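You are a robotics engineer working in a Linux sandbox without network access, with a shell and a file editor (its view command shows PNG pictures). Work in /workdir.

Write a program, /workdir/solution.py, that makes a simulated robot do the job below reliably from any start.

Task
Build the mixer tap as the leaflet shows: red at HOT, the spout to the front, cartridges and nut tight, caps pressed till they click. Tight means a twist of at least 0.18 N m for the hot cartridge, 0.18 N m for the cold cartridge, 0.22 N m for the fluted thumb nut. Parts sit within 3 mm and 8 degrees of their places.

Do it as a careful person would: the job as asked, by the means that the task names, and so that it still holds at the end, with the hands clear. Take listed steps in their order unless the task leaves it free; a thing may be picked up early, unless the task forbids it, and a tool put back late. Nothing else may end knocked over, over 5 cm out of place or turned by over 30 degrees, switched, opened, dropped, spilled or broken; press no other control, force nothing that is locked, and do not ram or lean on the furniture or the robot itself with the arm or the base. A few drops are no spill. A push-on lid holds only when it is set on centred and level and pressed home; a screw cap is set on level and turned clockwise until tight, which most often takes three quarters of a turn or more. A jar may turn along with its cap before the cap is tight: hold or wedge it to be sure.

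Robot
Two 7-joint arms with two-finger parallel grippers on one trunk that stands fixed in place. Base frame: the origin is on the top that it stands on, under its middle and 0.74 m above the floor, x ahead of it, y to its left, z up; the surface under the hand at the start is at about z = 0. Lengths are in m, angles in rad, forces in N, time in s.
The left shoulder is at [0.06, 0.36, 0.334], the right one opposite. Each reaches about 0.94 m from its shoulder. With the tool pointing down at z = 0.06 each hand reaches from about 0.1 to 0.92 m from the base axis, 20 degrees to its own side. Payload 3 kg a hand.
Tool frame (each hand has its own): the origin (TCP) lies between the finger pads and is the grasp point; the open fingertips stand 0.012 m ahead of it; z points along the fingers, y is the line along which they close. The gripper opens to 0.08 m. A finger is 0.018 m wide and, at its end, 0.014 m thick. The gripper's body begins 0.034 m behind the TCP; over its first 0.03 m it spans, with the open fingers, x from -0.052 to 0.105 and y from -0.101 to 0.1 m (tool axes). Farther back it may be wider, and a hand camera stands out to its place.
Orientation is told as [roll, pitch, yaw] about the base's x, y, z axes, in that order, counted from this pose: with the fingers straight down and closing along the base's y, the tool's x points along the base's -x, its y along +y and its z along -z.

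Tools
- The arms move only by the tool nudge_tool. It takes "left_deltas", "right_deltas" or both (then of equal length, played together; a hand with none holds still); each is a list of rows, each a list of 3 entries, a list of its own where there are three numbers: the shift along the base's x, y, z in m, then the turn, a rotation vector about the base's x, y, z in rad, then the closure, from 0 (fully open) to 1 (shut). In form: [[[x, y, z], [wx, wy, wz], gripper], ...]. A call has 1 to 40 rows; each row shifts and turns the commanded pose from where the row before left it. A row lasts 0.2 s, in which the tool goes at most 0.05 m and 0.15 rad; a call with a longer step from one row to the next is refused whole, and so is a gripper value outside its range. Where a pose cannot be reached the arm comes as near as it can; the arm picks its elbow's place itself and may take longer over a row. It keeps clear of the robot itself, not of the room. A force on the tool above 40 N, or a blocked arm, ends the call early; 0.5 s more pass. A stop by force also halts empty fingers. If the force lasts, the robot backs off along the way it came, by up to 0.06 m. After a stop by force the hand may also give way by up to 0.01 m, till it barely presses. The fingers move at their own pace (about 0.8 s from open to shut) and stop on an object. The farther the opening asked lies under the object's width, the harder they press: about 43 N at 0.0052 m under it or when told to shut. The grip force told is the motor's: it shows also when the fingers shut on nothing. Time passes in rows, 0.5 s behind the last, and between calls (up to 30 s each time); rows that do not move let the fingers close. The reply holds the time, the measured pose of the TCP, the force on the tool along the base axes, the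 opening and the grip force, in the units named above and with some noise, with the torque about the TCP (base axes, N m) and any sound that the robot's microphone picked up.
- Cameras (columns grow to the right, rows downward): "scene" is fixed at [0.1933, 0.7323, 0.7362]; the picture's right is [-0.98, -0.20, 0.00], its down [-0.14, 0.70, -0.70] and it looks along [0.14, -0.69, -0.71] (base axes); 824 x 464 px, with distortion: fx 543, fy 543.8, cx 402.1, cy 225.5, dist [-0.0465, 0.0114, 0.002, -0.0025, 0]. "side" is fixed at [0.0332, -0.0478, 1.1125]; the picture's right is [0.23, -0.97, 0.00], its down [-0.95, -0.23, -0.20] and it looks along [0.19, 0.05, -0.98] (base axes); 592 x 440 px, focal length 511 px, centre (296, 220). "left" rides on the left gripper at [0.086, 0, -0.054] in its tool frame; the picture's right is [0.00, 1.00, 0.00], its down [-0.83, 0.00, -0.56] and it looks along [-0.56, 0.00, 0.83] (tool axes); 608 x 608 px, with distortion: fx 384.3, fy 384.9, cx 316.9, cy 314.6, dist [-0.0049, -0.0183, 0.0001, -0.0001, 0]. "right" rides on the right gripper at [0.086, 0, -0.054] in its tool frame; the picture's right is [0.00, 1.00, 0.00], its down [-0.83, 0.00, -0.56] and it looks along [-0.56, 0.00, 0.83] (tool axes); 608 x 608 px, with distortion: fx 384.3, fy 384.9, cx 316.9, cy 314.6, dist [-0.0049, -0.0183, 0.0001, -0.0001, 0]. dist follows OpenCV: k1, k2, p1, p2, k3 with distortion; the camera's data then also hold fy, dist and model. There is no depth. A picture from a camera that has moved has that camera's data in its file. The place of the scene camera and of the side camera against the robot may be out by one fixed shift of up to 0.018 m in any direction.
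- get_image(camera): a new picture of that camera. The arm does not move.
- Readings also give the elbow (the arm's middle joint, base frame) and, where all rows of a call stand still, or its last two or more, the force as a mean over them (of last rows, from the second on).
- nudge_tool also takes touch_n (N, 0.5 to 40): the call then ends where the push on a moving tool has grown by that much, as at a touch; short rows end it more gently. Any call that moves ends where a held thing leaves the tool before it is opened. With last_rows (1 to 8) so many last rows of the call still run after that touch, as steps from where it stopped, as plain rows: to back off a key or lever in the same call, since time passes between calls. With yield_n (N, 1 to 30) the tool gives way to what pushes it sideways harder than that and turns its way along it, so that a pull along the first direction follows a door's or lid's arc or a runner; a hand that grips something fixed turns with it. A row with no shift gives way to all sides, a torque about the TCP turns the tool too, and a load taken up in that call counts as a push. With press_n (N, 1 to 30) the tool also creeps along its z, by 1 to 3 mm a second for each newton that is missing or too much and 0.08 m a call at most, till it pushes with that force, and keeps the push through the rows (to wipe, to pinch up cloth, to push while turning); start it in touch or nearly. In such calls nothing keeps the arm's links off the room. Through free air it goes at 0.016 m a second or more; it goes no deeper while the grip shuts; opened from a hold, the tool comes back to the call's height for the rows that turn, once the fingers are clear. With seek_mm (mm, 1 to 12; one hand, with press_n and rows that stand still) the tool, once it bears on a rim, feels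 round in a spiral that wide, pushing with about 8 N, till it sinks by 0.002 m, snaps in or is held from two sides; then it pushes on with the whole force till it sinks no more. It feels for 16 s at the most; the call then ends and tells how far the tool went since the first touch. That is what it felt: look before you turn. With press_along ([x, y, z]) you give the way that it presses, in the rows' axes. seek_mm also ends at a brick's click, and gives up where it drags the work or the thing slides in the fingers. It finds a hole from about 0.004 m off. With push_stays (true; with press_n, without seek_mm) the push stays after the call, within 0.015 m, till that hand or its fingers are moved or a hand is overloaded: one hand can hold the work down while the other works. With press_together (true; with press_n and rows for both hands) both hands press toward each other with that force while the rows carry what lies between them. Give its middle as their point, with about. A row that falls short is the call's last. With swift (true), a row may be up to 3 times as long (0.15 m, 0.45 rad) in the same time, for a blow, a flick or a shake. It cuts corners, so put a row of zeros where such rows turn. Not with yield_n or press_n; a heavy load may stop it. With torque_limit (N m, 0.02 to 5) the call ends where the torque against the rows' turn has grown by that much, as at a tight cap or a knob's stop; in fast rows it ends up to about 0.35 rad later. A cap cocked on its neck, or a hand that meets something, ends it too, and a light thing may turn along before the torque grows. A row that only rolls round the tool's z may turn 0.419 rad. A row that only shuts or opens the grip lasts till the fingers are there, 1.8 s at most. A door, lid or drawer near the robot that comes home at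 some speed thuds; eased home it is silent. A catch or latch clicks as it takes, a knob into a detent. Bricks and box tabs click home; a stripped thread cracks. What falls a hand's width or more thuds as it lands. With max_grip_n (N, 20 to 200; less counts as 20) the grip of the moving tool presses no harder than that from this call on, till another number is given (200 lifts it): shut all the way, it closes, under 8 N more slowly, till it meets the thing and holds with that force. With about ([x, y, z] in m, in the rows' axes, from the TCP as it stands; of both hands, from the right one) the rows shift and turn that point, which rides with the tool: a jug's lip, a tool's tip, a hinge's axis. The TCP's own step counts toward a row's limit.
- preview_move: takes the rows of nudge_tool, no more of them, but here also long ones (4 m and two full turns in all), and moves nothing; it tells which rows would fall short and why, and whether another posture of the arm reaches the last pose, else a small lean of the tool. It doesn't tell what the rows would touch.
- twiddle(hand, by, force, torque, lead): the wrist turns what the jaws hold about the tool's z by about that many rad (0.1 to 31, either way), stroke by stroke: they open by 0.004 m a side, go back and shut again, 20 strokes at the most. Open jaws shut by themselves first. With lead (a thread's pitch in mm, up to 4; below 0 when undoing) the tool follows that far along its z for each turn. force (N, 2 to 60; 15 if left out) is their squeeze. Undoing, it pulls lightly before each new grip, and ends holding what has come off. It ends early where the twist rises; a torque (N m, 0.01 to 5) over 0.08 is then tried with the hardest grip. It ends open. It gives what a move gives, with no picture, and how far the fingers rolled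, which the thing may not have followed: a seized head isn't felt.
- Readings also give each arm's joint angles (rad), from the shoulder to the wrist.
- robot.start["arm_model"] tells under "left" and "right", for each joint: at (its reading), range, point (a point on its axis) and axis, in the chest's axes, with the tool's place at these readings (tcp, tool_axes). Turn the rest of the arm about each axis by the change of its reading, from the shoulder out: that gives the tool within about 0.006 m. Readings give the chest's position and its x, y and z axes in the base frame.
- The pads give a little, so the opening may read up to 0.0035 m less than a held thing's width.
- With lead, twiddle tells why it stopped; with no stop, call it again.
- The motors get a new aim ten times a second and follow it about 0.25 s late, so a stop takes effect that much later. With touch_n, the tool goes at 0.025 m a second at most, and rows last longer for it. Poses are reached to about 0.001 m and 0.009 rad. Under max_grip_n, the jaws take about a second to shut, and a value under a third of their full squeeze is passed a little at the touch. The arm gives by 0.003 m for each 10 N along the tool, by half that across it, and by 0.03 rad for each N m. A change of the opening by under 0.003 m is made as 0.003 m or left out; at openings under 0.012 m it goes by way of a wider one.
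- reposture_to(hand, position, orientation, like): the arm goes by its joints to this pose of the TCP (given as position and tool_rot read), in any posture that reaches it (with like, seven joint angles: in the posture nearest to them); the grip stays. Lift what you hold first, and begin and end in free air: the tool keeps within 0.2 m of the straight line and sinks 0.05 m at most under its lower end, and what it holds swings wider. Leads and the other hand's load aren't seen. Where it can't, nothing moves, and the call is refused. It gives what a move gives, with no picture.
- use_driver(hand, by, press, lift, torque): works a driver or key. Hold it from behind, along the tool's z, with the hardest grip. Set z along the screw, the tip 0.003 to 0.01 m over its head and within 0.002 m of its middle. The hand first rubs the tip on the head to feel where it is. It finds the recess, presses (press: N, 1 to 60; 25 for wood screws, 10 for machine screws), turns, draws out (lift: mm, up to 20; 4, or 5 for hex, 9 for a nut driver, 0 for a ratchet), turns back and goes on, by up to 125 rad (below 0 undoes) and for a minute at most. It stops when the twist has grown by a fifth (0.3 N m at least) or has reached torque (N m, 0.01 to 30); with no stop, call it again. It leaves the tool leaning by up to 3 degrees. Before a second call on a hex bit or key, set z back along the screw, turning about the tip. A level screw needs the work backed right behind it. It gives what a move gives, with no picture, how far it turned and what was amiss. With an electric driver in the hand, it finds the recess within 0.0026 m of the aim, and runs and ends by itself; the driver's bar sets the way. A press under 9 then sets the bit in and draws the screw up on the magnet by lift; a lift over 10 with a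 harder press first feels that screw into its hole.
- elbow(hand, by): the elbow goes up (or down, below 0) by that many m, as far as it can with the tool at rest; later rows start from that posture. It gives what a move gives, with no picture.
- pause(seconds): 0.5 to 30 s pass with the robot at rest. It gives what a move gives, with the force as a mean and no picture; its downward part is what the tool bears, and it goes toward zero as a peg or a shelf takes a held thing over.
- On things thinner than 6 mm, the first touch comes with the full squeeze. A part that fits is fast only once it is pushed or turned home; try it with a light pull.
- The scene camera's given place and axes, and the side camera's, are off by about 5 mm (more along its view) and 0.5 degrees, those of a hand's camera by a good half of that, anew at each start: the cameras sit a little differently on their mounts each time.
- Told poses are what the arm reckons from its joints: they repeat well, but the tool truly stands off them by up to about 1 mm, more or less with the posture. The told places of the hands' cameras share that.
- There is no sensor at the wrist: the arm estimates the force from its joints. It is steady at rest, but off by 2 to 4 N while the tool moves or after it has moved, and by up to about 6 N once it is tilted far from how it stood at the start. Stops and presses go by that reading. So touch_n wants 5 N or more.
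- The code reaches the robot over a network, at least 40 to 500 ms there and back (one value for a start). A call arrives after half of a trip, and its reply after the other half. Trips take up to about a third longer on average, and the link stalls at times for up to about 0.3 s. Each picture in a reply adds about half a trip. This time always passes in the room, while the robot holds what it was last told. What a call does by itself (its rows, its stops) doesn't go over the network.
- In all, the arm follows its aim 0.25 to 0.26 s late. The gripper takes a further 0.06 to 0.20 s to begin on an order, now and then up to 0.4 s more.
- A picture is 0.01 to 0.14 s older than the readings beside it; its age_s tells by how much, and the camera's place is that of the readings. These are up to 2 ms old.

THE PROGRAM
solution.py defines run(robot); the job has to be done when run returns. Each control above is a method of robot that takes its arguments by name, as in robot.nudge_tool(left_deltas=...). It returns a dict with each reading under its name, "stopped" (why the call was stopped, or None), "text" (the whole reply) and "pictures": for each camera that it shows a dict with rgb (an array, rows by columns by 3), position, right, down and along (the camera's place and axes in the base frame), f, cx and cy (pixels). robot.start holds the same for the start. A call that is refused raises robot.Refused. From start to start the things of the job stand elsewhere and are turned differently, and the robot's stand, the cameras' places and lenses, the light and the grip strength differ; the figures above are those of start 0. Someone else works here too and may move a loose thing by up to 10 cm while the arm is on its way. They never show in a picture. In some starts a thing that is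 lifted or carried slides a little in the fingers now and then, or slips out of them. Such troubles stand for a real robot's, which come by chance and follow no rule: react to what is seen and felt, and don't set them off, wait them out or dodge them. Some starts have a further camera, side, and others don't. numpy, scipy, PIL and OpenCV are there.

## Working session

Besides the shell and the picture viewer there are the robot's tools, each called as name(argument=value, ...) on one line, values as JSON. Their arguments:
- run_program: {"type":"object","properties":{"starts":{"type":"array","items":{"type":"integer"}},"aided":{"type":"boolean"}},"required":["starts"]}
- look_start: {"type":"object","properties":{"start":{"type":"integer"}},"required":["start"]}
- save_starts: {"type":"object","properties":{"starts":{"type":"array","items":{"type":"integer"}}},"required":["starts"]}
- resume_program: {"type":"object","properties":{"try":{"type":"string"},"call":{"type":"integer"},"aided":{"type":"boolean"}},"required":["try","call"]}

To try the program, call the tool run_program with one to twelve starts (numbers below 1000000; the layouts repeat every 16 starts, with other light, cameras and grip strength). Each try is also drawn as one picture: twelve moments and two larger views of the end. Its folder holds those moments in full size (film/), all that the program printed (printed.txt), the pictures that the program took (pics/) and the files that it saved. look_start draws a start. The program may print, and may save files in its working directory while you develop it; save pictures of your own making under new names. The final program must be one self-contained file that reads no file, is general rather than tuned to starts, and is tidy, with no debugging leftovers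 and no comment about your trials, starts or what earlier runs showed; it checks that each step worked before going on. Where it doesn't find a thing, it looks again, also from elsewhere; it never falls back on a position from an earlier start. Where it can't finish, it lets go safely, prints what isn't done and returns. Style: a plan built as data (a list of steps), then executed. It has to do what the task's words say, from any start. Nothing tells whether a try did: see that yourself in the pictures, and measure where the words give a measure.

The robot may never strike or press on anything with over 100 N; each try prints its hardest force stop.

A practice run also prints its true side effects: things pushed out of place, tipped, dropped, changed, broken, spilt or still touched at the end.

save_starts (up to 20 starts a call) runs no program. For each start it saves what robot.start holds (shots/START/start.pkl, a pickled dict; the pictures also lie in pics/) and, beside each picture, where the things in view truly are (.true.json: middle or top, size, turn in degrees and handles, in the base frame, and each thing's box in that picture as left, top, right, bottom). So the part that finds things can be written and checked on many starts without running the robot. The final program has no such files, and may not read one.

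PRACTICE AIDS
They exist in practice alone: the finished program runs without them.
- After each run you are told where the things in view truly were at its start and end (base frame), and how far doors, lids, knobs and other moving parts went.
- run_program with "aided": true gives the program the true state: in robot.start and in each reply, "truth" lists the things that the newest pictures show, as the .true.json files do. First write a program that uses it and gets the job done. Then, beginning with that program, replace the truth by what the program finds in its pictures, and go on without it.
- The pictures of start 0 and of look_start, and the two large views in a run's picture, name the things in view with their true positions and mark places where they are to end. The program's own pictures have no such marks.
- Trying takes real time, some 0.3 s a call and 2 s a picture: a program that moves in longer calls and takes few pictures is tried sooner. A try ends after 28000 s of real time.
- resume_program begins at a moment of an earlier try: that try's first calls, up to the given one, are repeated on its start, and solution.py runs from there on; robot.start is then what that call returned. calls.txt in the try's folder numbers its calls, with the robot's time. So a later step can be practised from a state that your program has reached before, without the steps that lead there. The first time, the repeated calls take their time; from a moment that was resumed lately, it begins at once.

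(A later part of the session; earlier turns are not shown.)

```bash
cd /workdir && cat src/50_arm.py
```

```text
# ---------------------------------------------------------------- the arms

class Link:
    """The robot, with its latest readings and the sounds it has heard."""

    def __init__(self, robot):
        self.robot = robot
        self.readings = robot.start
        self.sounds = []

    def call(self, name, **arguments):
        try:
            reply = getattr(self.robot, name)(**arguments)
        except self.robot.Refused as refusal:
            raise Trouble(f'{name} was refused: {refusal}') from refusal
        if 'left_position' in reply:
            self.readings = reply
            self.sounds += [line for line in reply['text'].splitlines() if line.startswith('heard')]
        return reply


class Arm:
    """One arm: where it is told to be, what it holds, and its moves."""

    def __init__(self, link, room, side):
        start = link.robot.start
        self.link, self.room, self.side = link, room, side
        self.chain = Chain(start['arm_model'][side], np.array(start['chest position']), start['chest axes'])
        self.other = None
        self.mount = np.zeros(6)
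        self.board = None
        self.hold = None
        self.way = None
        self.rests = {}
        self.opening = FULL_OPENING
        self.take_measured_pose()

    def read(self, name):
        return np.array(self.link.readings[f'{self.side}_{name}'])

    def measured_axes(self):
        return Rotation.from_euler('xyz', self.read('tool_rot')).as_matrix() @ FINGERS_DOWN

    def take_measured_pose(self):
        _, lean, yaw = self.read('tool_rot')
        self.pose = Pose(self.read('position'), yaw, lean)
        self.axes = self.measured_axes()

    def foot_height(self):
        return self.hold.foot_at(self.read('position'), self.measured_axes())[2]

    def bearing_to(self, xy):
        return bearing(xy[:2] - self.chain.shoulder[:2])

    # -- what is clear

    def gap_to_robot(self, hand, links, other_joints):
        """The least distance from the fixed parts of the robot, its shoulders and its other arm."""
        trunk = trunk_posts(self.room.shoulders)
        tcp, axes, _, _ = self.other.chain.forward(other_joints)
        others = np.vstack([self.other.chain.links(other_joints),
                            tcp + np.array([[0, 0.05, -0.05], [0, -0.05, -0.05]]) @ axes.T])
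        return np.min([
            gap_to_posts(hand, trunk),
            gap_to_posts(links[..., 6:, :], trunk[:2]) - LINK_RADIUS,
            norm(hand[..., None, :] - links[..., None, :5, :], axis=-1).min((-1, -2)) - LINK_RADIUS,
            norm(hand[..., None, :] - others, axis=-1).min((-1, -2)) - LINK_RADIUS - 0.025,
            norm(links[..., None, :] - others, axis=-1).min((-1, -2)) - 2 * LINK_RADIUS - 0.025], 0)

    def gap_of_wrist(self, joints):
        """For each posture, how far the wrist keeps above the table and from the things on it."""
        wrist = self.chain.links(joints)[..., -6:-1, :]
        return np.minimum(gap_to_posts(wrist, self.room.posts()), wrist[..., 2].min(-1)) - LINK_RADIUS

    def gaps(self, joints, other_joints=None):
        """For each posture, how far the arm and its load keep from the room and from the robot."""
        tcp, axes, _, _ = self.chain.forward(joints)
        surface = np.vstack([hand_surface(0.06, 0.022)] + ([self.hold.surface] if self.hold else []))
        hand = surface @ axes.swapaxes(-1, -2) + tcp[..., None, :]
        links = self.chain.links(joints)
        room = np.min([self.room.gap(hand), hand[..., 2].min(-1), self.gap_of_wrist(joints),
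                       self.room.gap_to_furniture(links[..., 3:, :]) - LINK_RADIUS], 0)
        if other_joints is None:
            other_joints = self.other.read('joint angles')
        return room, self.gap_to_robot(hand, links, other_joints)

    def posture(self, pose):
        """The easiest posture with the elbow up that reaches a pose, and its strain; (None, inf) without one."""
        joints = self.chain.inverse(pose)
        if len(joints):
            links = self.chain.links(joints)
            free = (links[:, 7, 2] > 0.38) & (abs(joints[:, 2]) < 0.8) & (abs(joints[:, 4]) < 1.5)
            free &= self.room.gap_to_furniture(links[:, 3:]) > LINK_RADIUS + 0.01
            strain = np.where(free, self.chain.strain(joints), np.inf)
            if strain.min() < 6:
                return joints[strain.argmin()], strain.min()
        return None, np.inf

    # -- straight moves

    def row(self, shift=(0, 0, 0), spin=(0, 0, 0)):
        return [[float(v) for v in shift], [float(v) for v in spin], float(1 - self.opening / FULL_OPENING)]

    def rows(self, start, axes, goal, step):
        shift, spin = difference(start, axes, goal)
        count = int(max(1, np.ceil(norm(shift) / step), np.ceil(norm(spin) / 0.14)))
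        return [self.row(shift / count, spin / count)] * count

    def nudge(self, rows, **options):
        return self.move('nudge_tool', **{f'{self.side}_deltas': rows}, **options)

    def move(self, name, **arguments):
        """Makes one call that moves this arm, and notes where a stop has left it."""
        reply = self.link.call(name, **arguments)
        if 'now the measured one' in reply['text']:
            self.take_measured_pose()
        if self.hold and (self.read('grip_force') < 8 or self.read('width') < self.hold.narrowest()):
            self.take_measured_pose()
            name, self.hold, self.room.fell_near = self.hold.kind.name, None, self.pose.at
            raise Dropped(f'the {name} slipped out of the {self.side} hand')
        return reply

    def can_glide(self, *poses):
        starts = [(self.pose.at, self.axes)] + [(pose.at, pose.axes) for pose in poses]
        rows = [self.row(*difference(*start, goal)) for start, goal in zip(starts, poses)]
        return 'fall short' not in self.link.call('preview_move', **{f'{self.side}_deltas': rows})['text']

    def glide(self, goal, step=0.04, **options):
        """Goes to a pose in a straight line. False where a touch or a limit ended the move early."""
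        start = self.pose
        way = goal.at - start.at
        rows = self.rows(start.at, self.axes, goal, max(step, norm(way) / 39))
        reply = self.nudge(rows, **options)
        if "on the row's line" in reply['text']:
            share = (self.read('position') - start.at) @ way / (way @ way)
            self.pose = Pose(start.at + share * way, start.yaw + share * wrap(goal.yaw - start.yaw),
                             start.lean + share * (goal.lean - start.lean))
        elif reply['stopped'] or 'out of reach' in reply['text'] or norm(self.read('position') - goal.at) > 0.015:
            self.take_measured_pose()
            return False
        else:
            self.pose = goal
        self.axes = self.pose.axes
        return self.pose is goal

    def feel(self, goal, force=6, step=3 * MM):
        """Goes gently to a pose until it meets that force. True where it got there."""
        return self.glide(goal, step, touch_n=force)

    def push(self, force):
        """Presses down on what the fingertips touch: steadily, or briefly where the force is too great for that."""
        if force <= STEADY_PUSH:
            self.nudge([self.row()] * 9, press_n=force)
        else:
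            self.ease_off()
            self.feel(self.pose.moved(-0.019 * UP), force, 0.5 * MM)

    def ease_off(self):
        self.nudge([self.row()] * 5, press_n=2)
        self.take_measured_pose()
        self.glide(self.pose.moved(3 * MM * UP))

    def set_opening(self, opening, grip=200):
        if opening != self.opening:
            self.opening = opening
            self.nudge([self.row()], max_grip_n=grip)

    def leave(self):
        """Goes up into free air, by the way that it came down if it is still on it."""
        way, self.way = self.way, None
        if way:
            self.glide(self.pose.level(max(self.pose.at[2], min(way.gate.at[2], way.pose.at[2] + LOOK_HEIGHT))), 0.02)
            self.glide(replace(way.gate, yaw=self.pose.yaw, lean=self.pose.lean))
        elif self.pose.at[2] < TRAVEL_HEIGHT - 2 * MM:
            self.glide(self.pose.level(TRAVEL_HEIGHT), 0.02)

    # -- carrying

    def low_ways(self, goal):
        """Chains of poses to over a goal, each only as high as the hand and its load need; the lowest first."""
        here, line, spin = self.pose, (goal.at - self.pose.at)[:2], wrap(goal.yaw - self.pose.yaw)
        surface = np.vstack([hand_surface(round(float(self.read('width')), 2), 0.013), self.hold.surface])
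        ways = []
        for bow, spin in product((0, -0.06, 0.06, -0.13, 0.13), (spin, spin - 2 * np.pi * np.sign(spin))):
            shares = np.linspace(0, 1, int(np.clip(max((norm(line) + abs(bow)) / 0.015, abs(spin) / 0.12), 6, 36)))
            aside = bow * heading(bearing(line) + np.pi / 2)
            xy = here.at[:2] + np.outer(shares, line) + np.outer(np.sin(np.pi * shares ** 1.5), aside)
            yaws, leans = here.yaw + shares * spin, here.lean + shares * (goal.lean - here.lean)
            points = surface @ attitude(yaws, leans).swapaxes(1, 2) + np.c_[xy, 0 * shares][:, None]
            needed = maximum_filter(CARRY_GAP - self.room.heights_over(points, CARRY_GAP), 3)
            needed[:2] = np.maximum(needed[:2], here.at[2] + CARRY_GAP)
            covered = np.r_[0, np.cumsum(norm(np.diff(xy, axis=0), axis=1))] + 0.05 * abs(spin) * shares
            z = np.max(needed - 2 * abs(covered - covered[:, None]), 1)
            z[0], z[-1] = max(z[0], here.at[2]), max(z[-1], goal.at[2])
            ways.append((z.mean() * covered[-1], [Pose(*entry) for entry in zip(np.c_[xy, z], yaws, leans)]))
        return [poses for _, poses in sorted(ways, key=lambda way: way[0])]

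    def can_follow(self, poses):
        """Whether the arm can follow a chain of poses with ease, clear of the robot and the furniture."""
        postures, strains = zip(*(self.posture(poses[i]) for i in np.linspace(0, len(poses) - 1, 9).astype(int)))
        if max(strains) > min(6, max(2, strains[0] + 0.7, strains[-1] + 0.7)):
            return False
        postures = np.array(postures)
        if abs(np.diff(postures, axis=0)).max() > 1.3:
            return False
        between = np.linspace(postures[:-1], postures[1:], 4, axis=1).reshape(-1, 7)
        hands = np.array([hand_surface(0.06, 0.022) @ pose.axes.T + pose.at for pose in poses])
        return all(gap.min() > min(0.015, gap[0] - MM, gap[-1] - MM)
                   for gap in (self.gaps(between)[1], self.room.gap_to_furniture(hands)))

    def carry(self, *goals):
        """Carries the load low to a pose, from which the arm reaches the further ones. False without a move."""
        for poses in islice(filter(self.can_follow, self.low_ways(goals[0])), 3):
            if self.can_glide(*poses, *goals):
                starts = [(self.pose.at, self.axes)] + [(pose.at, pose.axes) for pose in poses]
                rows = [row for start, pose in zip(starts, poses + [goals[0]]) for row in self.rows(*start, pose, 0.02)]
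                self.way = None
                for first in range(0, len(rows), 40):
                    reply = self.nudge(rows[first:first + 40])
                    if reply['stopped'] or 'out of reach' in reply['text']:
                        self.take_measured_pose()
                        if 'left the tool' in reply['text']:  # it only gave in the grip, and is still held
                            return self.carry(*goals)
                        raise Trouble(f'the {self.side} arm was stopped on its way')
                self.pose, self.axes = goals[0], goals[0].axes
                return True
        return False

    # -- moves through free air

    def routes(self, goal):
        """Lists of poses that end at the goal, the more direct ones first."""
        here = self.pose
        middle = Pose((here.at + goal.at) / 2, here.yaw + wrap(goal.yaw - here.yaw) / 2, (here.lean + goal.lean) / 2)
        yield [goal]
        for rise in (0.03, 0.1):
            yield [middle.moved(rise * UP), goal]
        outward = self.bearing_to(middle.at)
        ahead = Pose(point(self.chain.shoulder[:2] + 0.42 * heading(outward), 0.32), outward)
        high_here, high_goal = (pose.level(max(pose.at[2], 0.32)) for pose in (here, goal))
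        yield from ([ahead, goal], [high_here, high_goal, goal], [high_here, ahead, goal], [ahead, high_goal, goal],
                    [high_here, ahead, high_goal, goal], [self.rest_pose(), goal])

    def checked(self, route):
        """The postures along a route if it is clear all the way, else None."""
        postures = [self.read('joint angles')] + [self.posture(pose)[0] for pose in route]
        if any(joints is None for joints in postures):
            return None
        for start, end in zip(postures, postures[1:]):
            for gap, wanted in zip(self.gaps(np.linspace(start, end, 25)), (0.015, 0.025)):
                if gap.min() < min(wanted, gap[0] - MM, gap[-1] - MM):
                    return None
        return postures[1:]

    def travel(self, goal):
        """Goes through free air to a pose, by the first route that is clear and that the arm accepts."""
        for attempt in range(4):
            checked = ((route, self.checked(route)) for route in islice(self.routes(goal), attempt, None))
            legs = next((zip(route, postures) for route, postures in checked if postures), None)
            if legs and all(self.swing(*leg) for leg in legs):
                return
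            higher = self.pose.moved(0.08 * UP)
            if not legs and not (higher.at[2] < 0.42 and self.can_glide(higher) and self.glide(higher)):
                break
        raise OutOfReach(f'the {self.side} arm finds no clear way')

    def swing(self, pose, joints):
        """Goes to a pose by the joints, or in a straight line where the arm refuses that. False without a move."""
        try:
            reply = self.move('reposture_to', hand=self.side, position=pose.at.tolist(), like=joints.tolist(),
                              orientation=[0.0, float(pose.lean), float(wrap(pose.yaw))])
        except Dropped:
            raise
        except Trouble:
            near = abs(joints - self.read('joint angles')).max() < 1.2
            return near and self.can_glide(pose) and self.glide(pose)
        if reply['stopped']:
            raise Trouble(f'the {self.side} arm was stopped on its way')
        self.pose, self.axes = pose, pose.axes
        return True

    def rest_pose(self):
        """High up, and turned away from the other arm as far as there is room."""
        shoulder = self.chain.shoulder
        room = min(abs(side - shoulder[1]) for side in self.room.sides if side * shoulder[1] > 0)
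        yaw = np.sign(shoulder[1]) * np.arcsin(np.clip((room - 0.2) / 0.38, 0, 0.7))
        return Pose(shoulder + point(0.38 * heading(yaw), 0.32), yaw)

    def resting_joints(self):
        pose = self.rest_pose()
        if pose.yaw not in self.rests:
            self.rests[pose.yaw] = self.posture(pose)[0]
        return self.rests[pose.yaw]

    def rest(self):
        if norm(self.pose.at - self.rest_pose().at) > 0.02:
            self.travel(self.rest_pose())

    # -- looking

    def look(self):
        picture = self.link.call('get_image', camera=self.side)['pictures'][self.side]
        return View(picture, self.mount, float(self.read('width')), self, self.pose)

    def viewpoint(self, target, distance, turns, leans):
        """The easiest of these attitudes from which the camera can be aimed at a point, or None."""
        best, least = None, np.inf
        for rank, (yaw, lean) in enumerate(grid(self.bearing_to(target) + np.array(turns), leans)):
            if 0.15 * rank < least:
                pose = Pose(target - attitude(yaw, lean) @ (CAMERA_AT + distance * CAMERA_ALONG), yaw, lean)
                joints, strain = self.posture(pose)
                if strain + 0.15 * rank < least and min(self.gaps(joints)) > 0.025:
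                    best, least = pose, strain + 0.15 * rank
        return best

    def look_at(self, target, distance, yaw=0.0, leans=STRAIGHT_DOWN):
        """A list with one view of a point, or an empty one where the camera cannot be brought there."""
        self.other.rest()
        pose = self.viewpoint(target, distance, yaw + np.array([0, -0.3, 0.3, -0.7, 0.7]), leans)
        if pose is None:
            return []
        try:
            self.travel(pose)
        except Trouble:
            return []
        return [self.look()]
```

```bash
cd /workdir && grep -n "class Trouble" -A32 src/00_head.py; for s in 2 18 34 50 114 130 146; do for d in runs/0[4-7]*_start$s; do echo $d; sort $d/printed.txt | uniq -c | cut -c1-130; done; done; grep -l "handle does not go home" runs/*/printed.txt
```

```text
60:class Trouble(Exception):
61-    """A step did not go as it should; it may be tried again."""
62-    weight = 1  # how many of the step's tries it uses up
63-
64-
65-class OutOfReach(Trouble):
66-    """An arm cannot make a move as it was planned."""
67-    weight = 0.25
68-
69-
70-class Dropped(Trouble):
71-    """A part has left the hand."""
72-
73-
74-class Unseated(Trouble):
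75-    """The part that was fitted last has to be set on anew."""
76-
77-
78-class Askew(Trouble):
79-    """The spout has to be turned to the front anew."""
80-
81-
runs/0[4-7]*_start2
runs/040_start18
      1 The tap is built.
      2 While trying to set the seal on the cold seat: the left arm cannot reach down there.
      5 While trying to set the seal on the cold seat: the right arm cannot reach down there.
      2 While trying to set the seal on the hot seat: the left arm cannot reach down there.
      5 While trying to set the seal on the hot seat: the right arm cannot reach down there.
      1 real 1303 cpu 120
runs/042_start34
      1 The tap is built.
      1 While trying to set the handle on the hot seat: the handle slipped out of the right hand.
      2 While trying to set the seal on the cold seat: the left arm cannot reach down there.
      5 While trying to set the seal on the cold seat: the right arm cannot reach down there.
      2 While trying to set the seal on the hot seat: the left arm cannot reach down there.
      5 While trying to set the seal on the hot seat: the right arm cannot reach down there.
      1 While trying to set the spout on the middle seat: the spout is not where it was.
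runs/047_start50
      1 The tap is built.
      1 While trying to set the hot cartridge on the hot seat: the hot cartridge slipped out of the left hand.
      2 While trying to set the seal on the cold seat: the left arm cannot reach down there.
      5 While trying to set the seal on the cold seat: the right arm cannot reach down there.
      2 While trying to set the seal on the hot seat: the left arm cannot reach down there.
      5 While trying to set the seal on the hot seat: the right arm cannot reach down there.
      1 While trying to set the slip ring on the middle seat: the slip ring slipped out of the right hand.
      1 dropped handle; While trying to set the handle on the hot seat: the handle slipped out of the right hand.
      1 dropped hot cartridge; While trying to set the hot cartridge on the hot seat: the hot cartridge slipped out of the left ha
      1 dropped hot cartridge; While trying to set the seal on the cold seat: the hot cartridge slipped out of the left hand.
      1 dropped spout; While trying to set the spout on the middle seat: the spout slipped out of the right hand.
      1 real 1709 cpu 225
runs/060_start114
      1 The tap is built.
      1 While trying to set the bush on the hot seat: the jaws did not close on the bush as they should.
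      2 While trying to set the flange on the cold seat: the left arm finds no clear way.
      2 While trying to set the seal on the cold seat: the left arm cannot reach down there.
      5 While trying to set the seal on the cold seat: the right arm cannot reach down there.
      2 While trying to set the seal on the hot seat: the left arm cannot reach down there.
      5 While trying to set the seal on the hot seat: the right arm cannot reach down there.
      1 real 1241 cpu 145
runs/064_start130
      1 The tap is built.
      1 While trying to set the bush on the cold seat: the bush is not where it was.
      2 While trying to set the flange on the cold seat: the left arm finds no clear way.
      2 While trying to set the seal on the cold seat: the left arm cannot reach down there.
      5 While trying to set the seal on the cold seat: the right arm cannot reach down there.
      2 While trying to set the seal on the hot seat: the left arm cannot reach down there.
      5 While trying to set the seal on the hot seat: the right arm cannot reach down there.
runs/070_start146
      1 The tap is built.
      1 While trying to set the cold cartridge on the cold seat: the hand met something on its way down to the cold cartridge.
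      2 While trying to set the flange on the cold seat: the left arm finds no clear way.
      2 While trying to set the seal on the cold seat: the left arm cannot reach down there.
      5 While trying to set the seal on the cold seat: the right arm cannot reach down there.
      2 While trying to set the seal on the hot seat: the left arm cannot reach down there.
      5 While trying to set the seal on the hot seat: the right arm cannot reach down there.
      1 While trying to set the slip ring on the middle seat: the slip ring slipped out of the right hand.
      1 real 1170 cpu 137
runs/036_start9/printed.txt
runs/041_start3/printed.txt
runs/074_start165/printed.txtsort: cannot read: 'runs/0[4-7]*_start2/printed.txt': No such file or directory
```

```bash
cd /workdir && cat src/60_grasp.py
```

```text
# ---------------------------------------------------------------- choosing how to take and to set down

@dataclass(frozen=True)
class Hold:
    """How a part sits between the jaws."""
    kind: Kind
    foot: np.ndarray    # in the tool frame
    lean: float         # the lean of the tool at which the part is upright, or as nearly so as it can be set down
    twist: float        # the part's yaw less the tool's
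    across: float       # its size between the jaws
    surface: np.ndarray  # points on it, in the tool frame
    loose: bool = False  # only good for putting it aside
    fallen: Fallen = None  # a part that is not held upright, in the tool frame

    @property
    def tilt(self):
        """What the part keeps of its tilt when it is set down."""
        return self.fallen.moved(0, attitude(0, self.lean)).tilt if self.fallen else 0.0

    def pose(self, foot, yaw):
        """The pose of the tool that has the part upright at this place with this yaw."""
        return Pose(foot - attitude(yaw - self.twist, self.lean) @ self.foot, yaw - self.twist, self.lean)

    def foot_at(self, tcp, axes):
        return tcp + axes @ self.foot

    def openings(self):
        return [min(0.078, self.across + 2 * clear * MM) for clear in (10, 4)]

    def narrowest(self):
        width = min(self.across, (self.kind.squashed or self.kind.width) * MM)
        return min(0.6 * width, width - 4.3 * MM)

    def fits(self, width):
        """Whether the jaws are as far apart as they should be in this hold."""
        if self.loose:
            return self.narrowest() < width < self.across + 4 * MM
        kind = self.kind
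        return (kind.squashed or kind.width) - 3 < width / MM < kind.width + (4.5 if kind.flats else 3)


def upright_holds(part, loose):
    """The ways to take an upright part, each as a cost, a pose and a hold; the least leaning first."""
    kind = part.kind
    by_spokes, between_spokes = kind.limbs > 1 and loose, kind.limbs > 1 and not loose
    count = 4 if kind.limbs and not loose else kind.flats or (12 if kind.limbs == 1 else 24)
    across = SPOKES_ACROSS if by_spokes else 2 * kind.radius * MM
    for lean in LEANS:
        sine, cosine = np.sin(lean), np.cos(lean)
        tips = max(kind.tips, 1.8 - part.foot[2] / MM)
        if kind.height < 6 and tips > kind.tips and 0 < lean < (np.inf if kind.squashed and not loose else 0.6):
            continue  # slanting fingertips would ride up over so thin a ring, or push a soft one aside
        if between_spokes and lean:
            if lean < 0.5:
                continue  # the fingertips would wedge on a spoke; leaned farther, their corners fit between two
            tips = 5.5
        foot = -MM * np.array([max(0, 12 * sine - 9 * cosine), 0, tips + 12 * cosine + 9 * sine]) @ attitude(0, lean)
        for twist in (np.arange(count) + 0.5 * (kind.limbs and not by_spokes)) * 2 * np.pi / count:
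            hold = Hold(kind, foot, lean, twist, across, kind.footprint(twist) @ attitude(0, lean) + foot, by_spokes)
            yield 2.5 * lean, hold.pose(part.foot, part.yaw), hold


def contact_points(part, jaws):
    """For each jaw, as they close along this line, the points at which it meets a part; and the size between them."""
    kind = part.kind
    points = np.vstack([MM * (radius * circle(48) + z * UP) for radius, low, high in (kind.drum, *kind.brass)
                        for z in np.linspace(low, high, 8)]) @ part.axes.T + part.foot
    along = points @ jaws
    contacts = [points[abs(along - end) < 0.5 * MM] for end in (along.min(), along.max())]
    return contacts, SPOKES_ACROSS if kind.limbs > 1 else max(np.ptp(along), bool(kind.hole) * kind.height * MM)


def set_down(part, pose, across, righting):
    """The hold in which a fallen part, taken at this pose, comes nearest to upright on the table."""
    held = part.moved(-pose.at @ pose.axes, pose.axes.T)
    surface, axes = held.foot + part.kind.hull() @ held.axes.T, held.axes
    hand = hand_surface(0.06, 0.022)
    best, on_edge = None, 5 * MM * (part.kind.height > part.kind.radius)  # how far it may fall onto its edge
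    for lean in [pose.lean] + righting * list(np.arange(STEEP_LEANS[0], STEEP_LEANS[-1] + 0.01, 0.05)):
        turned = attitude(0, lean)
        lowest = (surface @ turned[2]).min()
        tilt = np.arccos(np.clip(turned[2] @ axes[:, 2], -1, 1))
        fall = MM + lowest - (hand @ turned[2]).min()  # what it falls when the hand is as low as it goes
        if best is None or (tilt < best.tilt - 0.04 and fall < (on_edge if tilt > 1.2 else 3 * MM)):
            foot = point(turned @ held.middle, lowest) @ turned
            best = Hold(part.kind, foot, lean, bearing(turned @ axes[:, 0]), across, surface, True, held)
    return best


def fallen_grasp(part, room, yaw, lean):
    """The best place for the jaws on a fallen part at one attitude: its cost, the pose and the size between them."""
    axes = attitude(yaw, lean)
    contacts, across = contact_points(part, axes[:, 1])
    openings = min(0.078, across + 0.008), min(across - 4 * MM, part.kind.squashed * MM or across)
    hand, shut = (hand_surface(round(opening, 3), 0.012) @ axes.T for opening in openings)
    places = part.middle + grid(span(0.024, 1.5 * MM), [0], span(0.024, 1.5 * MM)) @ axes.T
    sides = (np.moveaxis((side - places[:, None]) @ axes, -1, 0) for side in contacts)
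    covered = np.min([np.mean((abs(x) < 8 * MM) & (abs(z - MM) < 10 * MM), 1) for x, _, z in sides], 0)
    if not covered.any():
        return None
    costs = 2 * (1 - covered / covered.max()) + 20 * norm(places - part.middle - 3 * MM * part.axes[:, 2], axis=1)
    possible = (covered > 0.25 * covered.max()) & (places[:, 2] + hand[:, 2].min() > 1.2 * MM)
    order = np.flatnonzero(possible)[np.argsort(costs[possible])]
    for some in np.split(order, range(12, len(order), 12)) if len(order) else ():
        lifts_rack = room.gap_to_racks(shut + places[some, None]) < 0
        gaps = np.where(lifts_rack, 0, room.gap(hand + places[some, None]))
        if gaps.max() > MM:
            costs = costs[some] + np.where(gaps > MM, np.clip(1 - gaps / (4 * MM), 0, 1), np.inf)
            return costs.min(), Pose(places[some[costs.argmin()]], yaw, lean), across
    return None


def fallen_holds(part, room, righting):
    """The ways to take a fallen part, the best first: so that leaning the hand rights it, or else anyhow."""
    steps = np.arange(0, 24, (3 if np.sin(part.tilt) < 0.2 else 12) if righting else 1)
    attitudes = grid(bearing(part.axes[:, 2]) + steps * np.pi / 12, STEEP_LEANS if righting else LEANS)
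    gripped = part.nozzle() if righting and part.kind.nozzle and part.tilt > 0.8 else part
    most_tilt = 1.73 if part.tilt > 2 else part.kind.steady  # from upside down it takes two turns
    found = []
    for cost, pose, across in filter(None, (fallen_grasp(gripped, room, *some) for some in attitudes)):
        hold = set_down(part, pose, across, righting)
        if not righting or hold.tilt < most_tilt:
            cost += 8 * max(0, hold.tilt - 0.05) if righting else 20 + 50 * across
            found.append((cost + 0.5 * abs(pose.lean) + 0.3 * abs(hold.lean), pose, hold))
    return sorted(found, key=lambda entry: entry[0])


def passed_round(part):
    """What the open jaws need not be checked against, since they pass round it."""
    return [] if part.kind.limbs or isinstance(part, Fallen) else [part]


@dataclass(frozen=True)
class Approach:
    """A way down to a pose: the arm, the pose, the place in free air from which it comes, and the jaws' opening."""
    arm: Arm
    pose: Pose
    gate: Pose
    opening: float
    joints: np.ndarray
    cost: float


def approach(arm, pose, openings, without=(), above=0.0):
    """The way straight down to a pose from at least that far above it, or None where there is none."""
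    if hand_at(pose, openings[0])[:, 2].min() < 0.8 * MM:
        return None
    for penalty, opening in enumerate(openings):
        gap = arm.room.gap(hand_at(pose, opening), without)
        if gap > 3 * MM:
            break
    joints, strain = arm.posture(pose) if gap > 0.8 * MM else (None, 0)
    if joints is None:
        return None
    resting = arm.other.resting_joints()
    robot_gap = arm.gaps(joints, resting)[1]
    if robot_gap < -0.01 or arm.gap_of_wrist(joints) < 0:
        return None
    for out, behind in ((0, arm), (0.04, arm), (0.04, arm.other), (0.08, arm), (0.08, arm.other)):
        outward = point(out * heading(behind.bearing_to(pose.at)), 0)
        gate = pose.level(max(TRAVEL_HEIGHT, pose.at[2] + above)).moved(outward)
        high, high_strain = arm.posture(gate)
        if high is not None and abs(high - joints).max() < 1 and min(arm.gaps(high, resting)) > 0.018:
            tight = np.clip(1 - gap / 0.006, 0, 1) + 3 * np.clip(1 - robot_gap / 0.03, 0, 2)
            cost = (strain + high_strain) / 2 + tight + 0.3 * penalty + 10 * out
            return Approach(arm, pose, gate, opening, joints, cost)
    return None


@dataclass(frozen=True)
class Goal:
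    """Where a part is to go. Heights are those of its foot."""
    spot: Callable      # its place on the table or the board, as a given arm finds it
    entry: float        # the top of what it has to pass over
    caught: float       # the highest at which it may be let go
    home: float
    yaws: np.ndarray
    push: float = 0     # the force that it needs to stay

    def foot(self, arm, z):
        return point(self.spot(arm), z)


def cheapest(approaches, extra):
    """The approach with the least cost, with an extra cost added to each; or None."""
    return min(filter(None, approaches), key=lambda way: way.cost + extra(way), default=None)


def delivery(arm, hold, goal, refused):
    """The best way to bring a held part to its goal, as low as the hand can go; or None."""
    for z in np.linspace(goal.home, goal.caught - 0.7 * MM, 4):
        poses = [hold.pose(goal.foot(arm, z), yaw) for yaw in goal.yaws]
        best = cheapest((approach(arm, pose, hold.openings()[1:], above=goal.entry + 0.025 - z)
                         for pose in poses if not like_any(arm, pose, refused)),
                        lambda way: 0.1 * abs(way.joints[6] - arm.read('joint angles')[6]))
        if best:
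            return replace(best, cost=best.cost + 0.3 * (z - goal.home) / (goal.caught - goal.home))
    return None


def like_any(arm, pose, refused):
    return any(old.arm is arm and norm(old.pose.at - pose.at) < 0.02 and abs(old.pose.lean - pose.lean) < 0.1
               and abs(wrap(old.pose.yaw - pose.yaw)) < 0.4 for old in refused)


def righting_test(arms, hold):
    """A function that tells whether a held part, laid down at a place with a yaw, stands there or can be righted."""
    if hold.tilt < hold.kind.steady:
        return lambda foot, yaw: True
    room = arms[0].room
    origin = point(room.board.xy - [0.15, 0], 0)
    laid = hold.pose(origin, 0)
    part = hold.fallen.moved(laid.at, laid.axes)
    holds = fallen_holds(part, replace(room, board=None, parts=[part], racks=[], fitted={}), True)[:3]

    def test(foot, yaw):
        there = ((Pose(foot + turn(UP, yaw) @ (pose.at - origin), pose.yaw + yaw, pose.lean), again)
                 for _, pose, again in holds)
        ways = (approach(arm, pose, again.openings()) for pose, again in there for arm in arms)
        return any(way and way.cost < 1.5 for way in ways)
    return test


def choose_grasp(arms, part, goal, refused):
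    """The best approach and hold by which a part can be taken and, if there is a goal, brought to it."""
    @lru_cache(None)
    def delivery_cost(arm, lean, twist):
        found = delivery(arm, replace(hold, lean=lean, twist=twist), goal, refused)
        return found.cost if found else np.inf

    best, least = (None, None), np.inf
    period = part.kind.limbs and 2 * np.pi / part.kind.limbs
    if isinstance(part, Fallen):
        holds = (entry for righting in (True, False) for entry in fallen_holds(part, arms[0].room, righting))
    else:
        holds = upright_holds(part, loose=goal is None)
    for own_cost, pose, hold in takewhile(lambda entry: entry[0] < least, holds):
        for switching, arm in enumerate(arms):
            cost = own_cost + 0.4 * switching
            if cost < least and not like_any(arm, pose, refused):
                found = approach(arm, pose, hold.openings(), passed_round(part))
                if found and cost + found.cost < least:
                    twist = round(wrap(hold.twist, period), 3) if period else 0
                    cost += found.cost + (delivery_cost(arm, hold.lean, twist) if goal else 0)
                    if cost < least:
                        best, least = (found, hold), cost
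    return best
```

```bash
cd /workdir && ls runs/074_start165/pics | grep png | tr '\n' ' '; echo; grep -n -v "nudge_tool$\|reposture_to$\|preview_move$" runs/074_start165/calls.txt | tail -42 | cut -c1-160
```

```text
000_left.png 000_right.png 000_scene.png 000_side.png 003_left.png 006_left.png 008_left.png 010_left.png 013_left.png 015_left.png 018_left.png 021_left.png 023_left.png 026_left.png 028_left.png 031_left.png 033_left.png 037_right.png 040_right.png 043_right.png 045_right.png 047_right.png 050_right.png 053_right.png 055_right.png 062_right.png 082_left.png 101_left.png 134_left.png 142_left.png 175_left.png 183_left.png 229_left.png 273_left.png 290_left.png 307_right.png 324_right.png 336_right.png 338_right.png 345_left.png 365_right.png 398_right.png 430_left.png 460_left.png 489_right.png 518_left.png 533_left.png 549_left.png 565_left.png 578_left.png 624_right.png 
30:30 47.7 s get_image
33:33 52.3 s get_image
35:35 54.7 s get_image
37:37 56.8 s get_image
39:39 59.1 s get_image
41:41 61.6 s get_image
43:43 67.6 s get_image
45:45 69.5 s get_image
50:50 83.2 s get_image
66:66 120.0 s get_image
82:82 151.4 s get_image
111:111 194.0 s get_image
118:118 204.4 s get_image
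147:147 250.7 s get_image
154:154 263.4 s get_image
171:171 323.7 s twiddle
179:179 375.6 s twiddle
195:195 401.9 s get_image
212:212 461.2 s twiddle
220:220 512.0 s twiddle
236:236 536.8 s get_image
251:251 568.6 s get_image
267:267 609.8 s get_image
283:283 647.2 s get_image
295:295 668.5 s get_image
297:297 670.5 s get_image
303:303 685.3 s get_image
322:322 725.3 s get_image
354:354 789.4 s get_image
384:384 842.7 s get_image
413:413 901.2 s get_image
441:441 950.0 s get_image
469:469 995.8 s get_image
484:484 1023.8 s get_image
499:499 1056.9 s get_image
515:515 1085.9 s get_image
527:527 1103.4 s get_image
534:534 1147.7 s twiddle
542:542 1191.3 s twiddle
550:550 1234.8 s twiddle
558:558 1286.5 s twiddle
570:570 1302.2 s get_image
```

```bash
cd /workdir && python - <<'EOF'
import cv2,numpy as np
ims=[cv2.resize(cv2.imread(f'runs/074_start165/pics/{n}.png'),(420,420)) for n in ('365_right','398_right','624_right')]
cv2.imwrite('tmp/h165.png',np.hstack(ims))
EOF
sed -n 322,384p runs/074_start165/calls.txt | awk '{printf "%s:%s:%s ", $1,$2,substr($4,1,3)}'
```

```text
322:725.3:get 323:726.4:nud 324:728.6:nud 325:730.3:nud 326:730.7:pre 327:736.9:nud 328:739.5:nud 329:740.7:nud 330:742.1:nud 331:743.2:nud 332:744.0:nud 333:744.8:nud 334:746.1:nud 335:752.1:rep 336:752.2:pre 337:753.2:nud 338:756.0:nud 339:758.4:nud 340:760.8:nud 341:763.2:nud 342:765.6:nud 343:767.2:nud 344:768.0:nud 345:776.4:nud 346:778.0:nud 347:778.8:nud 348:780.0:nud 349:780.8:nud 350:782.3:nud 351:788.3:rep 352:788.4:pre 353:789.3:nud 354:789.4:get 355:790.5:nud 356:792.7:nud 357:794.4:nud 358:794.8:pre 359:796.9:nud 360:799.5:nud 361:800.9:nud 362:802.3:nud 363:803.5:nud 364:804.3:nud 365:805.0:nud 366:806.3:nud 367:812.4:rep 368:812.4:pre 369:813.4:nud 370:817.0:nud 371:819.4:nud 372:821.8:nud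 373:824.2:nud 374:826.6:nud 375:828.2:nud 376:829.0:nud 377:830.1:nud 378:830.9:nud 379:834.0:rep 380:836.0:nud 381:838.5:rep 382:838.6:pre 383:842.6:nud 384:842.7:get 
```

View /workdir/tmp/h165.png

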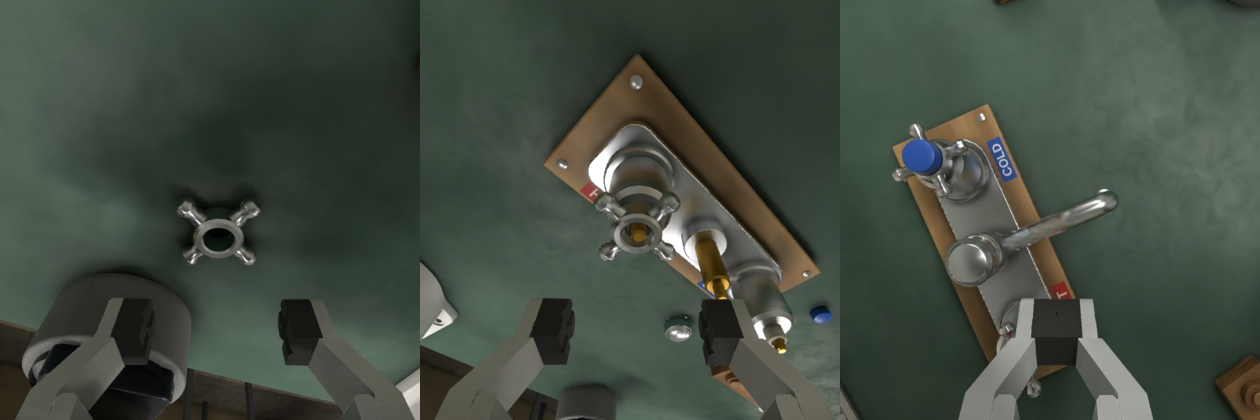

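```bash
cd /workdir && ls runs/074_start165/film | tail -4; cat > tmp/q64.py <<'EOF'
import cv2,numpy as np,glob,sys
ims=[]
for d in sorted(glob.glob(f'runs/{sys.argv[1]}_*')):
    f=sorted(glob.glob(d+'/pics/*.png'))[-1]
    im=cv2.resize(cv2.imread(f)[90:510,94:514],(330,330)); cv2.putText(im,d.split('start')[1],(4,18),0,0.6,(0,255,255),2); ims.append(im)
while len(ims)%4: ims.append(ims[0]*0)
cv2.imwrite('tmp/ends.png',np.vstack([np.hstack(ims[i:i+4]) for i in range(0,len(ims),4)]))
EOF
python tmp/q64.py 074
```

```text
08_836s.png
09_979s.png
10_1156s.png
11_1305s.png
```

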